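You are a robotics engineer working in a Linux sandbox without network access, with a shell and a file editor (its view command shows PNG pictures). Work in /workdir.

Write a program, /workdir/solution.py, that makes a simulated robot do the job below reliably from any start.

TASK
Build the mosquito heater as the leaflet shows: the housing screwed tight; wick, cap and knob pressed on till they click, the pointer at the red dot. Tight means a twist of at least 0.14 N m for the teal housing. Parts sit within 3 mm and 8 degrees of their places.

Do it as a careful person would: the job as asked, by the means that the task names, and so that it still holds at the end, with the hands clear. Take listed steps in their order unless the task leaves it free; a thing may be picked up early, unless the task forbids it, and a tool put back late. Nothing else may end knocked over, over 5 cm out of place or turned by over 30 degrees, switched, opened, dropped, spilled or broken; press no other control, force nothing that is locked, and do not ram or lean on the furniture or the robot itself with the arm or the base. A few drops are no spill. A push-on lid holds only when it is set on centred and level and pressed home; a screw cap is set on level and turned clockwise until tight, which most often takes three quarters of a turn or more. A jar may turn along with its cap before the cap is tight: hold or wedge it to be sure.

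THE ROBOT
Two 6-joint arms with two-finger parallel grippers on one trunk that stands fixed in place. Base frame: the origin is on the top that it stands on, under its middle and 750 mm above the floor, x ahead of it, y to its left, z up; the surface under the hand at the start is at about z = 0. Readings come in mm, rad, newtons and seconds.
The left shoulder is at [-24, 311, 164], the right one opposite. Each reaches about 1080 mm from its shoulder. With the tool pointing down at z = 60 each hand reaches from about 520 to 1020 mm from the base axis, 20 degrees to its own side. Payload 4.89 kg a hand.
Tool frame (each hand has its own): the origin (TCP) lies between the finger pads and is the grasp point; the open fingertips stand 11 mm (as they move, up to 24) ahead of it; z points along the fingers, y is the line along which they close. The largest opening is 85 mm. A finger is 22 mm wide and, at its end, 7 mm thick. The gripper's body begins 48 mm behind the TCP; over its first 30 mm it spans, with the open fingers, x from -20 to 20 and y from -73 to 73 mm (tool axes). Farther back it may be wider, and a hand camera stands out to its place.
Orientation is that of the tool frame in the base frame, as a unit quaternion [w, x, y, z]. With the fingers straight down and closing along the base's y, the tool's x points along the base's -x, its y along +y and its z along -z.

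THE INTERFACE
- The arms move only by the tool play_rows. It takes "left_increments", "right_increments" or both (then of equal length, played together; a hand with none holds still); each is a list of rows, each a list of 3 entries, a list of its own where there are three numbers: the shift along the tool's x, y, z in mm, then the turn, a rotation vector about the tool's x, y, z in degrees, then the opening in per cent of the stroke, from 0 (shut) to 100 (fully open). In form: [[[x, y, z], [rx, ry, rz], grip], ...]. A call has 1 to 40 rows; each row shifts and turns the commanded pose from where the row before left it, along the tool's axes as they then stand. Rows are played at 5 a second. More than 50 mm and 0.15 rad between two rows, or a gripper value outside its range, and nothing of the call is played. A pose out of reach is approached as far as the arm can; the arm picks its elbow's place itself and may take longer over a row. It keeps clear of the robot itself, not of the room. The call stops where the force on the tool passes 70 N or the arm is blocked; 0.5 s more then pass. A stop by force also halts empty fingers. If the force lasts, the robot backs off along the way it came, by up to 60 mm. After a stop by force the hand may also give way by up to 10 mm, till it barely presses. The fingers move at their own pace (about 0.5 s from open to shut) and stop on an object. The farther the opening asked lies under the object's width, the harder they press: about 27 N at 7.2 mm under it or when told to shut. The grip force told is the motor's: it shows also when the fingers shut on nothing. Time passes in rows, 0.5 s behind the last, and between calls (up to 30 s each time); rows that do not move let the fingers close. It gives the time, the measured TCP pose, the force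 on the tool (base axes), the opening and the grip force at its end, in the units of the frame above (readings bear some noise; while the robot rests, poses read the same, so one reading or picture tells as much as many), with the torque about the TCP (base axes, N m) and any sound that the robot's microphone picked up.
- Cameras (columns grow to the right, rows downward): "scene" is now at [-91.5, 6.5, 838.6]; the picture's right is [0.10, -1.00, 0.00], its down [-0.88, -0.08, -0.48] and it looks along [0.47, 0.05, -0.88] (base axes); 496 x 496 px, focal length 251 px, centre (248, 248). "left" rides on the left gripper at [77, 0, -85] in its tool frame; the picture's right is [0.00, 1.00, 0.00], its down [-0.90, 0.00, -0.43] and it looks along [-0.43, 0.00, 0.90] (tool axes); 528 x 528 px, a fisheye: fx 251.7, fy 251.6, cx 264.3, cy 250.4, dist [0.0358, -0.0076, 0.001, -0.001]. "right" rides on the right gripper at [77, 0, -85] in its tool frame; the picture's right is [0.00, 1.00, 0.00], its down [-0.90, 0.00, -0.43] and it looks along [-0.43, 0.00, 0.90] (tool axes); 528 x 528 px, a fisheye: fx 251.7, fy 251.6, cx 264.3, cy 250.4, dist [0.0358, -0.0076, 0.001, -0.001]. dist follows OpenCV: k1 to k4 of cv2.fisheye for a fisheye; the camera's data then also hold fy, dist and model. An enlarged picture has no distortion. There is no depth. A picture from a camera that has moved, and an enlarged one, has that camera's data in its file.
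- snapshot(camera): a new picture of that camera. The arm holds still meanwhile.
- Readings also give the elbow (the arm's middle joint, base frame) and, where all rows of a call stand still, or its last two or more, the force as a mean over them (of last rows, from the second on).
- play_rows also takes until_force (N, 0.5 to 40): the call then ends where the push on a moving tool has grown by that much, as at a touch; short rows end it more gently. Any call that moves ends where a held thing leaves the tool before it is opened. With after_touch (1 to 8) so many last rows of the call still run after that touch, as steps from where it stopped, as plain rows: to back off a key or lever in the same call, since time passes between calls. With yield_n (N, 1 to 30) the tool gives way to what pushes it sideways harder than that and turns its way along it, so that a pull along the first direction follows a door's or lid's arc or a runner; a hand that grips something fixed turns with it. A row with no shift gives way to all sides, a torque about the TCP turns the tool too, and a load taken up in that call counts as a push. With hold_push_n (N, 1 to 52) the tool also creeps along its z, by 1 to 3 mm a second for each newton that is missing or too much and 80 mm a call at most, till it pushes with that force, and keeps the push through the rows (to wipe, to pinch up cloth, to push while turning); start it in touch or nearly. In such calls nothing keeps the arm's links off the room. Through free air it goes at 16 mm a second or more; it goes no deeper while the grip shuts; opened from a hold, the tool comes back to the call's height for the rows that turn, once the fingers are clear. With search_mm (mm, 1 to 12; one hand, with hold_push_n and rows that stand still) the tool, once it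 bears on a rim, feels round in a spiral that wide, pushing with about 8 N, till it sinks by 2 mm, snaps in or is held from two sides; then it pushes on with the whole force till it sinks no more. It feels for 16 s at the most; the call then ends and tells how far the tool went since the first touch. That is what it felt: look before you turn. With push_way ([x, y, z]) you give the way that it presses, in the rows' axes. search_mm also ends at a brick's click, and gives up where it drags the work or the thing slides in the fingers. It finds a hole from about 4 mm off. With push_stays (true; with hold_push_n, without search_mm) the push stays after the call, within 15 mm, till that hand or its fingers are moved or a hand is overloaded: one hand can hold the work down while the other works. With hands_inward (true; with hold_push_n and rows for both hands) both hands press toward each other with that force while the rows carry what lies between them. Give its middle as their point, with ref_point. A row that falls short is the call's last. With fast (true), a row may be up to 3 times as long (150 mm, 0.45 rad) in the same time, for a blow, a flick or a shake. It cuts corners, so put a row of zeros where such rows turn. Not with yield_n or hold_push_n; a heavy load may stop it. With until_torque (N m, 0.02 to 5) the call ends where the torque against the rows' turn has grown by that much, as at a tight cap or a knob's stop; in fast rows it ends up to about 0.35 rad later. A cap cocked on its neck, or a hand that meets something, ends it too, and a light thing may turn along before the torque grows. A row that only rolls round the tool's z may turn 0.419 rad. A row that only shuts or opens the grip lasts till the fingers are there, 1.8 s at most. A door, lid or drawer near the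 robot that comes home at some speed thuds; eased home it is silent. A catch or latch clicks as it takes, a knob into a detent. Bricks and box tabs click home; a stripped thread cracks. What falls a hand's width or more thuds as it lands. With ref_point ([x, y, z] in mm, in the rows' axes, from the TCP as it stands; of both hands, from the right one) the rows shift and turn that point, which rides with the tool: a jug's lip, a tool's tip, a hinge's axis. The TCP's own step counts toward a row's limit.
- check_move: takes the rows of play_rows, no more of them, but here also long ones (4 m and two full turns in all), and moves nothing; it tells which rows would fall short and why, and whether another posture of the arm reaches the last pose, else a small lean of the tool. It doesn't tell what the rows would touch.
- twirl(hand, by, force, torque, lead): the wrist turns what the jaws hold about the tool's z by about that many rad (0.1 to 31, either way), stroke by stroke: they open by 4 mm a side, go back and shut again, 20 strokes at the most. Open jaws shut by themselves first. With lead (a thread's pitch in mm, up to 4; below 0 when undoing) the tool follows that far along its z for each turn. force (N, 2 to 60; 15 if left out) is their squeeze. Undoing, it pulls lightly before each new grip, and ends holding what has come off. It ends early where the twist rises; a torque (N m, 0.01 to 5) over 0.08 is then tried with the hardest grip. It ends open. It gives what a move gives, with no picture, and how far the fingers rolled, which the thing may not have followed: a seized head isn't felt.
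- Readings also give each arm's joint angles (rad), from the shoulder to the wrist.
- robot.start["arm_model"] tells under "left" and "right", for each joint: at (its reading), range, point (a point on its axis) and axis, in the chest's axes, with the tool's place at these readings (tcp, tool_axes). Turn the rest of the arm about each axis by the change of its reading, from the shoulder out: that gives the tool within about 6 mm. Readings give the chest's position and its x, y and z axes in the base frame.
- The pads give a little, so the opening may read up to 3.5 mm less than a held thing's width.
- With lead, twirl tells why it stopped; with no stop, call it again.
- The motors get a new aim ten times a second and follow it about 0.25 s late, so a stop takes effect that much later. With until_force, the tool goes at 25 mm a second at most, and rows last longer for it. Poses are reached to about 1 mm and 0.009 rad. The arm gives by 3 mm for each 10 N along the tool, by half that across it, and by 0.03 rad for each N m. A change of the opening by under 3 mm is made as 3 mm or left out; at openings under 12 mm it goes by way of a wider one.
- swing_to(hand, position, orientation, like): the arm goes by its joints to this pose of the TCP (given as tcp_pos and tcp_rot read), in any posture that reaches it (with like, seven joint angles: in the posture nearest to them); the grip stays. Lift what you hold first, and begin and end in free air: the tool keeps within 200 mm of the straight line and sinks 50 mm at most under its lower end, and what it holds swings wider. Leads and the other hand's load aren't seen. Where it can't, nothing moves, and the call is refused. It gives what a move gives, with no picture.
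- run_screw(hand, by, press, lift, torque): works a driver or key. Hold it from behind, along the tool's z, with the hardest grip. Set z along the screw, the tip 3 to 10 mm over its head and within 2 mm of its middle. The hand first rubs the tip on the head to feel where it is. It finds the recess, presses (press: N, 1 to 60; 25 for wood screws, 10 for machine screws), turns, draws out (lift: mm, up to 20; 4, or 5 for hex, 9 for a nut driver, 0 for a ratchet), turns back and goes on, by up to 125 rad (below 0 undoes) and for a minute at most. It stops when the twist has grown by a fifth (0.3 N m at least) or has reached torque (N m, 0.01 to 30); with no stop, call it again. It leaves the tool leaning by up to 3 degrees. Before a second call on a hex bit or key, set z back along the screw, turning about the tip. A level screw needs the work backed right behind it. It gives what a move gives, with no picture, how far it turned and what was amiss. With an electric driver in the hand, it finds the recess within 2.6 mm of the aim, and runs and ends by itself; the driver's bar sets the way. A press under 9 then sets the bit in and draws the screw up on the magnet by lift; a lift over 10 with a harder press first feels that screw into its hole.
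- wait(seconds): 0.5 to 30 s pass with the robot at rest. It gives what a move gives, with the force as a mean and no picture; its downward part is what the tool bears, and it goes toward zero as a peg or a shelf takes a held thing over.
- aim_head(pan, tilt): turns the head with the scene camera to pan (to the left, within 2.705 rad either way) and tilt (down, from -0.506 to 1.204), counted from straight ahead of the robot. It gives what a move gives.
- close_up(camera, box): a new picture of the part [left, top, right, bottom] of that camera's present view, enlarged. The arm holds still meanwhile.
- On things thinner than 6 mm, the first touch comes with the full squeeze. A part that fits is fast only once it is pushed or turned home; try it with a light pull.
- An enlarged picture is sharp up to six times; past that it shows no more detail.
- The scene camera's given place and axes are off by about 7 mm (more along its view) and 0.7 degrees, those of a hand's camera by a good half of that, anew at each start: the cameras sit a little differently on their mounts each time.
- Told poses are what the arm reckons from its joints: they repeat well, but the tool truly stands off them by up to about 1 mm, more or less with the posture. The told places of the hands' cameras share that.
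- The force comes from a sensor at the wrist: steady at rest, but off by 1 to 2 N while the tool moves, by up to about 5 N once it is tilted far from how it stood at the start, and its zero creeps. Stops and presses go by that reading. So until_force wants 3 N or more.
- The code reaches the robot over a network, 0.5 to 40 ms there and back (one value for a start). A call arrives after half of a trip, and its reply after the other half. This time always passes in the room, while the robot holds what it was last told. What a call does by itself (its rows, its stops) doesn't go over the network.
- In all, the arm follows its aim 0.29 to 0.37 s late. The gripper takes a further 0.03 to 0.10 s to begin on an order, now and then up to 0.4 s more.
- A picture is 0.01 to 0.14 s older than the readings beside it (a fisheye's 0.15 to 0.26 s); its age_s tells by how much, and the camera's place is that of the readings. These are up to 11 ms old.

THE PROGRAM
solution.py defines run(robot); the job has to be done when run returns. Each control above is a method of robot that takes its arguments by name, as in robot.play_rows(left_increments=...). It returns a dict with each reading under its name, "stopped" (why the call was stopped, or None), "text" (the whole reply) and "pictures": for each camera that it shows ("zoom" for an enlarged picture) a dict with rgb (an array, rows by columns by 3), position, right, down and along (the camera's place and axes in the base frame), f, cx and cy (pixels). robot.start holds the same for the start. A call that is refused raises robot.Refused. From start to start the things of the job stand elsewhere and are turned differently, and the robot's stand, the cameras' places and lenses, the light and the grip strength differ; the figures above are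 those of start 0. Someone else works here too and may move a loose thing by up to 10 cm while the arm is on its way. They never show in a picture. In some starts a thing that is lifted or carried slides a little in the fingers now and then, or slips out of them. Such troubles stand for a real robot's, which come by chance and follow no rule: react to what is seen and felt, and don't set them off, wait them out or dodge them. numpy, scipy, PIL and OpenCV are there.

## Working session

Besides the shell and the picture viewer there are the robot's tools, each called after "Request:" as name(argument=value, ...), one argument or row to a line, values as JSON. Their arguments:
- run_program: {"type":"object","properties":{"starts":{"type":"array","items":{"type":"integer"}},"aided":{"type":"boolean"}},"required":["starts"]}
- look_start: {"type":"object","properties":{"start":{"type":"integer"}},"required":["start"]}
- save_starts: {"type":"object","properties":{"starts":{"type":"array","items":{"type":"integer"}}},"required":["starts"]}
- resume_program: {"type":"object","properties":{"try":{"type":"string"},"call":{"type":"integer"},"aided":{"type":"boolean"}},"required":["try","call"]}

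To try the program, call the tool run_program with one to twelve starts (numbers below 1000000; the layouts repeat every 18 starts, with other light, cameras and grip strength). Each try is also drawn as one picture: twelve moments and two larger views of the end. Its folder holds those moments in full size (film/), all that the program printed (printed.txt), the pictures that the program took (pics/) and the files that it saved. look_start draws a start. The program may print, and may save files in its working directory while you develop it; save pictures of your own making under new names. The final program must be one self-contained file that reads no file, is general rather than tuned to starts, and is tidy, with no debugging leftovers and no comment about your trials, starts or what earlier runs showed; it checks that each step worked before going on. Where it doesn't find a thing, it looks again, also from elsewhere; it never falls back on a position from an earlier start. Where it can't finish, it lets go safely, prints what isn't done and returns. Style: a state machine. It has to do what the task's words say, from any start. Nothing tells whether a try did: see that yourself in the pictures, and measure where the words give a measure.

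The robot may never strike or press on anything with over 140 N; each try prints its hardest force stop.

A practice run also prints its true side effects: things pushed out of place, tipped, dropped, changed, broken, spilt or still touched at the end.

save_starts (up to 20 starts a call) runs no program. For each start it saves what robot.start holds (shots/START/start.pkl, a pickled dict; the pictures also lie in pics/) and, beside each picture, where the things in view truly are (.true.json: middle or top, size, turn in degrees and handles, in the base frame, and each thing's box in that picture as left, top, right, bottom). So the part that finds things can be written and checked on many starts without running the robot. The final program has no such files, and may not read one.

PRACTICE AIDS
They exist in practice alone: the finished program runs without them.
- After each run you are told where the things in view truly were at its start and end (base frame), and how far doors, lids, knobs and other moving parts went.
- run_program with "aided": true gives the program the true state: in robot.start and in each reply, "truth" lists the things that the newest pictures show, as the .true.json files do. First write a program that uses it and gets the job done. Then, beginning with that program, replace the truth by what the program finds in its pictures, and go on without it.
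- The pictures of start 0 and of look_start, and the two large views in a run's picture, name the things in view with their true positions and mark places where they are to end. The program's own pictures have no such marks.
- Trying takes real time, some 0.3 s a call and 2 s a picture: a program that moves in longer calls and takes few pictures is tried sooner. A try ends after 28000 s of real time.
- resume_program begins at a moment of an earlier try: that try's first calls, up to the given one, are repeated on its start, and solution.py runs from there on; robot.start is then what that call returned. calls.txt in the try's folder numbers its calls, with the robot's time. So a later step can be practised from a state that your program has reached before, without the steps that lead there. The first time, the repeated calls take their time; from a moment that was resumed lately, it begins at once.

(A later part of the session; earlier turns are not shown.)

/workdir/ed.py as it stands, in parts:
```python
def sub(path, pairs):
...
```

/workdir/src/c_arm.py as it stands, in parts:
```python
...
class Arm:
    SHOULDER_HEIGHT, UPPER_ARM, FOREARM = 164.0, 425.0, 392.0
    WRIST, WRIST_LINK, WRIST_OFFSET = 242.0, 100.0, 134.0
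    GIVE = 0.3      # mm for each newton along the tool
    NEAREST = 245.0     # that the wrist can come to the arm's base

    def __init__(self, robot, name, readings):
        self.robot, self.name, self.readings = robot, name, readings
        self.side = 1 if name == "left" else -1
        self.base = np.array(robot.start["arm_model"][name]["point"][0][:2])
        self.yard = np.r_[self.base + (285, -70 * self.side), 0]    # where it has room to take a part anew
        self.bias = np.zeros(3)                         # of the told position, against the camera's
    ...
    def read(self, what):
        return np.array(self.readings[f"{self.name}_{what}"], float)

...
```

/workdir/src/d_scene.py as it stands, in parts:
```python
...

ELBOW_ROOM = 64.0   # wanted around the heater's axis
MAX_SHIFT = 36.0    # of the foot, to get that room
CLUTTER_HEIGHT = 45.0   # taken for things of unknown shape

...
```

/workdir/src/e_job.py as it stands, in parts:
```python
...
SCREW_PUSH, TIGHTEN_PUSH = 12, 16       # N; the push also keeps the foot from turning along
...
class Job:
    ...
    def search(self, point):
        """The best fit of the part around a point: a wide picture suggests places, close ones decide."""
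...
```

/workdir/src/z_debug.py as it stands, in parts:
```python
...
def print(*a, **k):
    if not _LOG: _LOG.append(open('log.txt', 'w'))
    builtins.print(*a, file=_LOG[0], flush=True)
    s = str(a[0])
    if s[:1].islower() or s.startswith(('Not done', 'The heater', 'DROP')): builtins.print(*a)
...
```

```bash
cd /workdir && sed -n 1250,1580p solution.py
```

```text
    SET_DOWN = auto()
    INSERT = auto()
    POINT = auto()
    PRESS = auto()
    PUSH = auto()
    SCREW = auto()
    INSPECT = auto()
    RECOVER = auto()
    GIVE_UP = auto()
    WITHDRAW = auto()
    END = auto()


# Stances from which the hand camera overlooks the table before the robot, and how far it sees there.
HIGH_LOOKOUT = np.array([150.0, 0, 330, 0, 0])
LOOKOUTS = np.array([(110.0, 0, 190, 0, 0), (85, 190, 190, 0, 0), (85, -190, 190, 0, 0)])
FAR_LOOKOUTS = np.array([(220.0, 290, 330, 0, 0), (220, -290, 330, 0, 0)])
SIGHT = 170.0

MAX_SETBACKS = 12           # for one part
TOUCH = 4.0                 # N
BUMP = 7.0                  # N
NUDGE = 8.0                 # N; enough to slide down a chamfer
PRESS_FORCES = (12, 18)     # N, by the pads
PUSH_FORCES = (18, 26, 36)  # N, by the fingertips
TAPS = [0 * X, 0 * X, *(size * way for size, way in itertools.product((1.2, 2.4), (X, -X, Y, -Y)))]
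SCREW_PUSH, TIGHTEN_PUSH = 12, 16       # N; the push also keeps the foot from turning along
SNUG, TIGHT, END_STOP = 0.1, 0.19, 0.32     # N m


class Job:
    def __init__(self, robot):
        self.robot = robot
        readings = dict(robot.start)
        self.arm, self.idle_arm = Arm(robot, "left", readings), Arm(robot, "right", readings)
        self.scene = Scene((self.arm, self.idle_arm))
        self.held = None        # the carried part's pose in the tool frame
        self.target = None      # the stance that the hand is about to go down into
        self.sure = False       # whether the part was seen beyond doubt from the lookout
        self.setbacks = 0
        self.room_made = False
        self.flaws = []

    def run(self):
        state = State.CHANGE_ARM
        while state is not State.END:
            try:
                state = getattr(self, state.name.lower())()
            except (Setback, self.robot.Refused) as trouble:
                print(f"{self.part.name}, {state.name.lower()}: {trouble}")
                self.setbacks += 1
                state = {State.GIVE_UP: State.WITHDRAW, State.WITHDRAW: State.END}.get(state, State.RECOVER)
        undone = [part.name for part in PARTS if part not in self.scene.built] + self.flaws
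        print(f"Not done: {', '.join(undone)}." if undone else "The heater is built.")

    @property
    def part(self):
        """The part whose turn it is."""
        return PARTS[min(len(self.scene.built), len(PARTS) - 1)]

    @property
    def planner(self):
        return Planner(self.scene, self.arm, self.part)

    # ---- moving

    def route_to(self, goal, then=()):
        """The lowest clear route up, across and down to a stance, or None. A detour keeps the hand upright."""
        arm, start, obstacles = self.arm, self.arm.stance, self.scene.obstacles()
        carried = hand_balls(arm.width)
        if self.held is not None:
            carried = np.vstack([carried, part_balls(self.part, self.held)])

        def clearance(*stances):
            return gaps(obstacles, *arm.balls(between([stances[0], *stances], 10, 6), carried)).min(0)

        at_ends = np.minimum(np.minimum(clearance(start), clearance(goal)) - 1, 2)
        refused = []
        for margin, lift, detour in itertools.product((12, 2), range(0, 240, 20), (None, 130, 180, 300)):
            top = max(start[2], goal[2]) + lift
            across = [start + (top - start[2]) * UP, goal + (top - goal[2]) * UP]
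            if detour:
                across[0][4] = across[1][4] = 0
                across.insert(1, np.r_[detour, (across[0][1:] + across[1][1:]) / 2])
            if detour not in refused and clearance(*across).min() >= margin \
                    and (clearance(start, *across, goal) >= at_ends)[at_ends > 0].all():
                if arm.reaches([*across, goal, *then]):
                    return [*across, goal]
                refused.append(detour)
        return None

    def travel(self, *route):
        stopped = self.arm.move(*route, step=35 if self.held is None else 20)
        if stopped or np.linalg.norm(self.arm.frame[:3, 3] - route[-1][:3]) > 15:
            self.check_grip()
            raise Setback(f"stopped on the way ({stopped or 'out of reach'})")

    def go(self, goal):
        """Travel to a stance if there is a route."""
        route = self.route_to(goal) if self.arm.might_reach(goal) else None
        if route:
            self.travel(*route)
        return route is not None

    def hover(self, stances, costs, height):
        """Make the cheapest stance in reach the target, and travel to a height over it."""
        for _ in range(14):
            if np.isinf(costs).all():
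                break
            best = costs.argmin()
            route = self.route_to(stances[best] + height * UP, then=[stances[best]])
            if route:
                self.travel(*route)
                self.target = stances[best]
                return True
            costs[alike(stances, stances[best], 5)] += 100
            costs[best] = np.inf
        return False

    def creep(self, goal):
        """Move slowly, and stop at anything that is in the way."""
        for _ in range(2):
            if not self.arm.move(goal, step=5, until_force=BUMP):
                return
            self.check_grip()
        raise Setback("something is in the hand's way")

    def check_grip(self):
        if self.held is not None and abs(self.arm.width - width_held(self.part, self.held)) > 4:
            self.scene.loose[self.part], self.held = self.arm.frame @ self.held, None
            self.scene.loose[self.part][2, 3] = 0
            raise Setback("it is no longer between the fingers")

    def reach_in(self):
        """Go down into the target and shut the fingers."""
        self.creep(self.target + (self.arm.stance - self.target)[2] * UP)
        self.creep(self.target)
        self.arm.grip(0)

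    def let_go(self):
        """Open the fingers and lift them clear of the part."""
        arm, part = self.arm, self.part
        arm.ease()
        arm.grip(arm.opening or arm.width + SPARE)
        self.held = None
        arm.move(arm.stance + (part.shape.height - part.tips + 15) * UP, step=8)

    # ---- looking

    def view(self, point, radius):
        """A picture of the table, without the fingers and what they hold."""
        view = self.arm.look(point, radius)
        self.arm.block_fingers(view)
        if self.held is not None:
            view.block(to_world(self.arm.tool_in(view) @ self.held, self.part.shape.skin()))
        return view

    def close_view(self, frame, margin=10):
        return self.view(point_of(frame, self.part.shape.middle), self.part.shape.reach + margin)

    def overlook(self, place):
        """Travel to a lookout right over a place, if there is a route."""
        return any(self.go(np.r_[place[:2], LOOKOUTS[0, 2], yaw * self.arm.side, 0]) for yaw in (0, 110, 220))

    def lookouts(self, near):
        """Visit the lookouts, nearest first, then again with the camera on other sides."""
        if apart(LOOKOUTS, near).min() > 0.75 * SIGHT and self.overlook(near):
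            yield near * (1, 1, 0)
        for yaw, stances in ((0, LOOKOUTS), (110, LOOKOUTS), (0, FAR_LOOKOUTS), (220, LOOKOUTS)):
            for stance in sorted(stances, key=lambda s: apart(s, near)):
                if self.go(stance + yaw * self.arm.side * YAW):
                    yield stance[:3] * (1, 1, 0)
                elif not yaw and self.go(HIGH_LOOKOUT):
                    yield stance[:3] * (1, 1, 0)

    def spot_foot(self, point, radius):
        view = self.view(point, min(radius, SIGHT))
        return view, find_foot(view, self.scene.heater(), point, radius, self.arm.calibrated)

    def locate_foot(self):
        for point in self.lookouts(LOOKOUTS[0, :3]):
            fit = self.spot_foot(point, 1.3 * SIGHT)[1]
            if fit.convinces():
                self.scene.foot = shifted(fit.frame, -fit.frame[2, 3] * Z)
                return
        raise Setback("the heater's foot is not to be seen")

    def measure_foot(self):
        """Bring the foot's pose up to date. Returns whether it is still about where it was."""
        scene, shape = self.scene, self.scene.heater()
        view = self.view(point_of(scene.foot, FOOT_MIDDLE + shape.height / 3 * Z), 75)
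        fit = best_fit(view, shape, FOOT_FREEDOM.around(scene.foot, (6, 6, 6), 1.5), FOOT_FREEDOM, 1.5)
        if not fit.convinces(0.33, 0.7):
            self.locate_foot()
            return False
        scene.foot = fit.frame
        return True

    def measure_dial(self):
        """Sharpen the foot's place by the dial alone, unless the heater hides it."""
        view = self.view(point_of(self.scene.foot, SHAFT), 35)
        fit = best_fit(view, DIAL, FLAT.around(self.scene.foot, (2, 2), 1), FLAT, 1)
        if fit.convinces(0.4, 0.8):
            self.scene.foot = fit.frame

    def sees_held(self):
        """Find how the part lies between the pads, where it may slide and swivel."""
        self.check_grip()
        if by_ends(self.held) or self.planner.blinded(self.arm.stance, self.held):
            return True
        part, shape = self.part, self.part.shape
        view = self.arm.look(point_of(self.arm.frame @ self.held, shape.middle), shape.reach + 12)
        self.arm.block_fingers(view, front_only=True)
        tool = self.arm.tool_in(view)
        fit = fit_gripped(view, part, tool @ self.held, tool @ pose(pad_middle(part.width)))
        if is_part(part, fit):
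            self.held = np.linalg.inv(tool) @ fit.frame
        return is_part(part, fit)

    def measure_held(self):
        if not self.sees_held():
            raise Setback("it can't be made out between the fingers")

    def seen_seated(self, height, turn=7):
        """Whether the part is to be seen on its place, at about this height."""
        seat = self.scene.seat(self.part, height)
        fit = fit_loose(self.close_view(seat), self.part, seat, (4.5, 4.5, 3))
        return is_part(self.part, fit) and self.scene.sits(self.part, fit.frame, height + 2.2, turn)

    def candidates(self, view, point, part, way):
        """Poses around a point in which a part could rest and the picture shows its colour."""
        scene, shape = self.scene, part.shape
        places = scene.open_places(point, SIGHT, 3.5 if way == LYING else 2)
        if part is WICK and way == STANDING:
            places = places + (HOLDER_FLOOR - TRAY_FLOOR) * Z
        labelled = part is REFILL and way == LYING      # the label hides much of its colour
        if way == LYING:
            probes = places_near(0 * X, shape.radius * labelled, 10) + shape.radius * Z
            places = places[view.shows(shape.colour, places[:, None] + probes).max(1) > 0.5]
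        poses = resting(shape, places, way)
        if way == STANDING and part is self.part:
            poses = np.concatenate([poses, [scene.seat(part, z) for z in np.arange(part.seat, part.entry + 2, 2)]])
        return poses[colour_share(view, shape, poses) > (0.17 if labelled else 0.5)] if len(poses) else poses

    def take_stock(self, view, point):
        """Note the tray that a wide picture shows. Returns the parts seen upright, off the heater."""
        scene, side = self.scene, np.sign(point[1])
        if side and apart(LOOKOUTS, point).min() == 0:
            tray = find_tray(view, point)
            if tray.convinces(0.25, 0.6):
                scene.trays[side] = tray.frame
        fits = {part: best_fit(view, part.shape, self.candidates(view, point, part, STANDING), FLAT, 2)
                for part in PARTS if part not in scene.built
                and (part not in scene.loose or apart(scene.loose[part][:3, 3], point) < SIGHT)}
        return [(part, fit) for part, fit in fits.items() if is_part(part, fit) and fit.frame[2, 3] < DECK - 1]

    def note_parts(self, sightings):
        """Take over the best sightings; no part is in two places, and no two are in one."""
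        taken = {}
        for part, fit in sorted(sightings, key=lambda sighting: -sighting[1].score):
            if part not in taken and all(apart(fit.frame[:3, 3], place) > part.shape.radius + other.shape.radius - 3
                                         for other, place in taken.items()):
                taken[part] = fit.frame[:3, 3]
                self.scene.note(part, fit.frame)

    def search(self, point):
        """The best fit of the part around a point: a wide picture suggests places, close ones decide."""
        part, shape, view = self.part, self.part.shape, self.view(point, SIGHT)
        self.note_parts(self.take_stock(view, point))
        fits = [Fit(pose())]
        for way in shape.ways:
            poses = self.candidates(view, point, part, way)
            freedom = Freedom((X, Y), (Z,) if way == LYING else (), shape.middle, shape.reach)
            step, count = (3.5, 16) if way == LYING else (2, 4)
            for rough in rough_fits(view, shape, poses, freedom, step, count)[:count // 4] if len(poses) else []:
                if rough.convinces(0.15, 0.6 if way == LYING else 0):
                    close = self.close_view(rough.frame)
                    fit = identify(close, part, rough.frame)
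                    fits.append(replace(fit, frame=self.scene.settled(part, fit.frame, close.eye)))
                    if is_part(part, fit, surely=True):
                        return fits[-1]
        return best_of(fits)

    def hunt(self, near):
        """The part's pose. After a setback, a doubtful sighting counts only if no lookout has a better one."""
        best = Fit(pose())
        for point in self.lookouts(near):
            best = max(best, self.search(point), key=lambda fit: is_part(self.part, fit) * fit.score * fit.support)
            self.sure = is_part(self.part, best, surely=True)
            if self.sure or (is_part(self.part, best) and not self.setbacks):
                break
        if not is_part(self.part, best):
            raise Setback("it is not to be seen")
        return best.frame

    # ---- the states

    def change_arm(self):
        """Park the working arm behind its shoulder and bring the other over the work."""
        old, new = self.arm, self.idle_arm
        way_out = np.array([(110, 170, 480, 30, 0), (-40, 260, 600, 30, 0), (-90, 340, 620, 30, 0)])
        rise = [arm.stance + max(340 - arm.stance[2], 0) * UP for arm in (old, new)]
        self.travel(rise[0], *way_out * (1, old.side, 1, old.side, 1))
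        self.arm, self.idle_arm = new, old
        way_in = way_out[1::-1] if new.stance[2] > 550 else np.array([(380, 250, 360, 110, 0)])
        self.travel(rise[1], *way_in * (1, new.side, 1, new.side, 1), HIGH_LOOKOUT)
        return State.FIND if new.calibrated else State.CALIBRATE

    def calibrate(self):
        """Look at the foot from four sides."""
        arm, scene = self.arm, self.scene
        self.locate_foot()
        middle = point_of(scene.foot, FOOT_MIDDLE + scene.heater().height / 3 * Z)
        sights = []
        for aside, yaw in ((-55, 0), (55, 0), (0, 90), (0, 180), (30, 135), (-30, 45)):
            stance = np.array([np.clip(middle[0], 115, 160), middle[1] + aside, 165, yaw * arm.side, 0])
            if len(sights) < 4 and self.go(stance):
                view, fit = self.spot_foot(middle, 90)
                if fit.convinces(0.33, 0.7):
                    sights.append((arm.frame, view, fit))
        foot = arm.calibrate(sights) if len(sights) == 4 else None
        if foot is None:
            raise Setback("the views of the foot don't agree")
        scene.foot = foot
        return State.FIND if scene.trays else State.SURVEY

    def survey(self):
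        """Get a first idea of the leaflet, the trays and the parts from high up."""
        if not self.go(HIGH_LOOKOUT):
            raise Setback("the lookout is out of reach")
        ahead = HIGH_LOOKOUT[:3] * (1, 1, 0) + 80 * X
```

```bash
cd /workdir && sed -n 1580,1895p solution.py
```

```text
        ahead = HIGH_LOOKOUT[:3] * (1, 1, 0) + 80 * X
        leaflet = find_leaflet(self.view(ahead, 1.6 * SIGHT), ahead)
        if leaflet.convinces():
            self.scene.leaflet = leaflet.frame
        points = LOOKOUTS[1:, :3] * (1, 1, 0)
        self.note_parts([seen for point in points for seen in self.take_stock(self.view(point, SIGHT), point)])
        return State.FIND

    def make_room(self):
        """Move the foot a little, by its collar, away from what would hinder the fingers."""
        arm, scene, seen = self.arm, self.scene, self.scene.foot
        planner = Planner(scene, arm, COLLAR)
        stances = planner.firm_grasps(seen)
        arm.grip(COLLAR.width + SPARE)
        if not self.hover(stances, planner.costs(stances), height=scene.heater().height):
            self.room_made = True
        elif self.measure_foot():
            self.room_made = True
            self.target = self.target + (*(scene.foot - seen)[:3, 3], 0, 0)
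            self.reach_in()
            shift = scene.way_to_room()
            arm.move(self.target + 4 * UP, step=2)
            self.creep(self.target + (*shift, 0, 0) + 4 * UP)
            arm.move(self.target + (*shift, 0, 0) - UP, step=1.4, until_force=TOUCH)
            scene.foot = shifted(scene.foot, shift)
            self.let_go()
            self.measure_foot()
        else:
            raise Setback("the foot is not where it was seen")
        return State.FIND

    def find(self):
        scene, part = self.scene, self.part
        if not self.room_made and WICK not in scene.built and np.linalg.norm(scene.way_to_room()) > 14:
            return State.MAKE_ROOM
        near = scene.loose.pop(part, scene.foot)[:3, 3]
        if apart(near, self.arm.base) < self.arm.NEAREST:
            scene.loose[part] = pose(near)
            return State.CHANGE_ARM
        self.arm.grip(STROKE)
        frame = self.hunt(near)
        middle = point_of(frame, part.shape.middle)
        scene.loose = {other: place for other, place in scene.loose.items()
                       if apart(place[:3, 3], middle) > other.shape.radius}
        scene.note(part, frame)
        home = not part.fastening and scene.sits(part, frame, part.seat + 2.2)
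        return self.tick_off() if home else State.APPROACH

    def approach(self):
        """Hover over the part and measure it from near by. If that keeps failing, a sure sighting counts."""
        part, frame = self.part, self.scene.loose[self.part]
        for opening, stances, costs in self.planner.grasps(frame, makeshifts=self.setbacks > 0):
            self.arm.grip(opening)
            if self.hover(stances, costs, height=part.shape.height - part.tips + 15):
                break
        else:
            self.setbacks += 1
            return State.CHANGE_ARM if self.setbacks <= MAX_SETBACKS else State.GIVE_UP
        view = self.close_view(frame)
        fit = fit_loose(view, part, frame, (6, 6, 0))
        fit.frame = self.scene.settled(part, fit.frame, view.eye)
        turn = Rotation.from_matrix(fit.frame[:3, :3] @ frame[:3, :3].T)
        shift = point_of(fit.frame, part.shape.middle) - point_of(frame, part.shape.middle)
        if is_part(part, fit) and np.linalg.norm(shift) < 7 and np.degrees(turn.magnitude()) < 12:
            self.scene.note(part, fit.frame)
            self.target = self.target + (*shift, 0, 0)
        elif self.scene.repeats(self.arm.stance) < 2 or not self.sure:
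            raise Setback("it is not where it was seen")
        return State.GRASP

    def grasp(self):
        arm, part, scene = self.arm, self.part, self.scene
        self.reach_in()
        frame = scene.loose.pop(part)
        self.held = np.linalg.inv(arm.frame) @ frame
        self.held[1, 3] -= point_of(self.held, part.shape.middle)[1]
        self.check_grip()
        arm.clicked = False
        if scene.sits(part, frame, part.rest + 1.5):
            return State[part.fastening.upper() or "INSPECT"]
        arm.move(self.target + self.planner.lift(frame) * UP, step=6)
        return State.CARRY

    def carry(self):
        """Take the part over its place, higher than all of the heater."""
        self.measure_held()
        height = max(self.part.entry, self.scene.heater().height) - self.part.rest + 28
        for _ in range(3):
            if not self.hover(*self.planner.placings(self.held), height=height):
                return State.SET_DOWN
            if self.measure_foot():
                return State.INSERT
        raise Setback("the foot can't be made out from over it")

    def set_down(self):
        """Leave the part on the bare table, to take it anew with a better grasp."""
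        self.setbacks += 1
        self.put_away()
        return State.RECOVER

    def put_away(self):
        arm = self.arm
        if not self.overlook(arm.yard):
            raise Setback("there is no way to a place for setting it down")
        self.scene.clutter = find_clutter(self.view(arm.yard, SIGHT), arm.yard, SIGHT, 16)
        if not self.hover(*self.planner.set_downs(self.held), height=25):
            raise Setback("there is no room to set it down")
        self.check_grip()
        arm.move(self.target - 6 * UP, step=2, until_force=TOUCH)
        self.scene.loose[self.part] = arm.frame @ self.held
        self.let_go()

    def over_seat(self, height):
        return self.planner.over_seat(self.held, self.target[3], height)

    def insert(self):
        """Line the part up and lower it; where it meets a rim, tap for the way in."""
        arm, part = self.arm, self.part
        self.measure_held()
        if np.isinf(self.planner.costs(self.over_seat(part.rest + 2)[None])[0]):
            raise Setback("there is no room to put it on as it is held")
        if part is KNOB:
            self.measure_dial()
            self.creep(self.over_seat(part.entry + 35))
            self.measure_dial()
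        else:
            self.creep(self.over_seat(self.scene.heater().height + 8))
            if not self.measure_foot():
                raise Setback("the foot is not where it was seen")
        self.measure_held()
        self.creep(self.over_seat((arm.frame @ self.held)[2, 3] - 2))
        for tap in TAPS:
            aside = (*about(Z, self.target[3]) @ tap, 0, 0)
            self.creep(self.over_seat(part.entry + 3) + aside)
            if self.lower(self.over_seat(part.seat - 3) + aside):
                return State[part.fastening.upper() or "INSPECT"]
            arm.move(arm.stance + max(part.entry + 3 - (arm.frame @ self.held)[2, 3], 2) * UP, step=3)
            self.measure_held()
        raise Setback("it doesn't go in")

    def lower(self, goal):
        """Lower the part for as long as it sinks. Returns whether it then rests on its place."""
        arm, part = self.arm, self.part

        def rests():
            self.check_grip()
            return arm.clicked or self.scene.sits(part, arm.frame @ self.held, part.rest + part.doubt)

        sunk = np.inf
        while sunk > 0.7 and not rests():
            before = arm.frame[2, 3]
            arm.move(goal, step=1.4, until_force=TOUCH)
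            sunk = before - arm.frame[2, 3]
        if not rests():
            arm.press(NUDGE)
            arm.ease()
        held = self.held
        if not rests() and self.sees_held() and not rests():
            self.held = held    # half hidden in the heater, it is not seen well enough to go by
        return rests()

    def press_till_click(self, forces):
        for force in forces:
            if not self.arm.clicked:
                self.arm.press(force)

    def point(self):
        """Turn the knob's pointer to the red dot. Pressed by the pads, its fluted side would turn it again."""
        arm = self.arm
        if arm.clicked:
            return State.INSPECT
        self.sees_held()
        turn = wrapped(self.over_seat(KNOB.rest)[3] - arm.stance[3])
        if 1.5 < abs(turn) < 20:
            arm.move(arm.stance + turn * YAW, turn=2)
        return State.PUSH

    def press(self):
        """Press the part home as it is held."""
        self.press_till_click(PRESS_FORCES)
        return State.INSPECT if self.arm.clicked else State.PUSH

    def push(self):
        """Let go, see that the part sits right, and push it home with the fingertips on its top."""
        arm, part, scene = self.arm, self.part, self.scene
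        scene.loose[part] = scene.seat(part, part.rest)
        self.let_go()
        if not self.seen_seated(part.rest, turn=4):
            raise Setback("it doesn't sit on its place")
        opening = 2.5 * part.shape.tubes[-1][0]
        top = point_of(scene.loose[part], part.shape.height * Z)
        stances = arm.unwound(stances_for(tip_reach(opening) * Z, top, *grid(np.arange(0, 360, 15), [0, -8, 8]).T))
        arm.grip(opening)
        if self.hover(stances, self.planner.costs(stances) + 30 * np.abs(stances[:, 4]), height=12):
            arm.move(self.target - 5 * UP, step=1.4, until_force=TOUCH)
            self.press_till_click(PUSH_FORCES)
            arm.move(self.target + 12 * UP, step=5)
        arm.grip(part.width + SPARE)
        if not arm.clicked:
            raise Setback("it doesn't click")
        return State.INSPECT

    def screw(self):
        """Turn the housing clockwise, stroke by stroke, till it is tight."""
        arm = self.arm
        self.scene.loose[HOUSING], self.held = arm.frame @ self.held, None
        turned, snug = 0, False
        while turned < 4 * 360:
            end = self.regrip_housing()
            turned += arm.stance[3] - end
            idle_twist = arm.twist
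            arm.grip(0)
            if not snug:
                arm.press(SCREW_PUSH)
                snug = arm.move(arm.stance + (end - arm.stance[3]) * YAW, turn=6,
                                hold_push_n=SCREW_PUSH, until_torque=SNUG)
            if snug:
                arm.press(TIGHTEN_PUSH)
            firm = 0
            while snug and arm.stance[3] - end > 5:
                arm.move(arm.stance - 5 * YAW, hold_push_n=TIGHTEN_PUSH)
                twist = arm.twist - idle_twist
                snug, firm = twist > SNUG / 2, firm + 1 if twist > TIGHT else 0
                if twist > END_STOP or firm == 4:
                    return State.INSPECT
        raise Setback("it doesn't get tight")

    def regrip_housing(self):
        """Bring the open fingers round the housing to the start of the longest free stroke.

        Returns the yaw at which that stroke ends.
        """
        arm, scene = self.arm, self.scene
        arm.ease()
        arm.grip(HOUSING.width + SPARE)
        guess = pose(scene.loose[HOUSING][:3, 3])
        fit = fit_loose(self.close_view(guess), HOUSING, guess, (4.5, 4.5, 3))
        if not is_part(HOUSING, fit) or lean(fit.frame) > 4:
            raise Setback("it doesn't sit level on its thread")
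        scene.loose[HOUSING] = fit.frame
        scene.foot = shifted(scene.foot, (fit.frame - scene.foot)[:3, 3] * (1, 1, 0))
        pad = fit.frame[:3, 3] + (HOUSING.tips + PAD_HALF) * Z
        stances = stances_for(pad_middle(HOUSING.width), pad, np.arange(360, -360, -10), 0)
        gap = gaps(self.planner.obstacles, *arm.balls(stances, self.planner.hand))
        free = arm.might_reach(stances) & (gap.min(1) > 4)
        strokes = [(first, count) for count in (27, 20, 14, 10, 7, 4) for first in range(len(stances) - count)
                   if free[first:first + count].all()]
        strokes.sort(key=lambda s: (-s[1], crowding(gap[s[0]:s[0] + s[1]]).max() + abs(stances[s[0], 3]) / 10))
        for first, count in strokes[::2][:12]:
            start, end = stances[first], stances[first + count - 1]
            swing = between([arm.stance, start], 10)
            if gaps(self.planner.obstacles, *arm.balls(swing, self.planner.hand)).min() > 2 \
                    and abs(arm.stance[4]) < 20 and arm.reaches([start, end]):
                self.travel(np.r_[start[:3], arm.stance[3], 0], start)
            elif route := self.route_to(start + 45 * UP, then=[start, end]):
                self.travel(*route)
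                self.creep(start)
            else:
                continue
            return end[3]
        raise Setback("there is no room to turn it")

    def inspect(self):
        """Let go, and see that the part is home."""
        part = self.part
        self.let_go()
        if not self.seen_seated(part.seat):
            if not part.fastening:
                raise Setback("it is not home")
            self.flaws.append(f"{part.name} (fast, but not seen to sit right)")
        return self.tick_off()

    def tick_off(self):
        part = self.part
        self.scene.loose.pop(part, None)
        self.scene.built.append(part)
        self.scene.mishaps, self.scene.clutter = [], []
        self.setbacks = 0
        return State.WITHDRAW if part is PARTS[-1] else State.FIND

    def recover(self):
        """Back off, and go on from what the hand holds."""
        if self.setbacks > MAX_SETBACKS:
            return State.GIVE_UP
        self.scene.mishaps.append(self.arm.stance)
        self.check_grip()
        if self.held is not None and self.arm.clicked:
            return State.INSPECT
        if self.held is not None:
            self.arm.move(self.arm.stance + self.planner.lift(self.arm.frame @ self.held) * UP, step=6)
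            return State.SET_DOWN if self.setbacks % 3 == 0 else State.CARRY
        if self.arm.stance[2] < LOOKOUTS[0, 2]:
            self.let_go()
        if not self.arm.calibrated:
            return State.CALIBRATE
        return State.FIND if self.scene.trays else State.SURVEY

    def give_up(self):
        self.check_grip()
        if self.held is not None:
            self.put_away()
        return State.WITHDRAW

    def withdraw(self):
        """Leave the hand empty and clear of everything."""
        arm = self.arm
        if self.held is not None:
            arm.move(arm.stance - arm.stance[2] * UP, step=3, until_force=TOUCH)
        if arm.opening == 0:
            self.let_go()
        self.travel(arm.stance + max(240 - arm.stance[2], 0) * UP)
        return State.END


def run(robot):
    Job(robot).run()
```

```bash
cd /workdir && cat > /tmp/t.py <<'EOF'
from ed import sub
sub('src/d_scene.py', [("""ELBOW_ROOM = 64.0   # wanted around the heater's axis
MAX_SHIFT = 36.0    # of the foot, to get that room
CLUTTER_HEIGHT = 45.0   # taken""", """ELBOW_ROOM = 64.0       # wanted around the heater's axis
MAX_SHIFT = 36.0        # of the foot, to get that room
CLUTTER_HEIGHT = 45.0   # taken""")])
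sub('src/c_arm.py', [("    GIVE = 0.3      # mm", "    GIVE = 0.3          # mm")])
sub('src/e_job.py', [("SCREW_PUSH, TIGHTEN_PUSH = 12, 16       # N", "SCREW_PUSH, TIGHTEN_PUSH = 12, 16           # N")])
EOF
PYTHONPATH=. python3 /tmp/t.py && ./mk.sh final && python3 - <<'EOF'
import ast,collections,re
src=open('/workdir/solution.py').read()
t=ast.parse(src)
defs=set()
for n in ast.walk(t):
    if isinstance(n,(ast.FunctionDef,ast.ClassDef)): defs.add(n.name)
    if isinstance(n,ast.Name) and isinstance(n.ctx,ast.Store): defs.add(n.id)
    if isinstance(n,ast.Attribute) and isinstance(n.ctx,ast.Store): defs.add(n.attr)
c=collections.Counter(re.findall(r'\w+',src))
print([d for d in defs if c[d]<2])
print([l for l in src.splitlines() if re.search(r'open\(|truth|pickle|imwrite|time\.',l)])
EOF
cp solution.py final_v2.py; rm -rf src_v3; cp -r src src_v3; md5sum solution.py
```

```text
['set_down', 'CAP', 'SHIELD', 'recover', 'change_arm', 'PRESS', 'survey', 'make_room', 'give_up', 'approach', 'SCREW', 'POINT', '__len__', 'withdraw']
[]
d6a3cdbbfdecb602dec6b57b6f9cab14  solution.py
```

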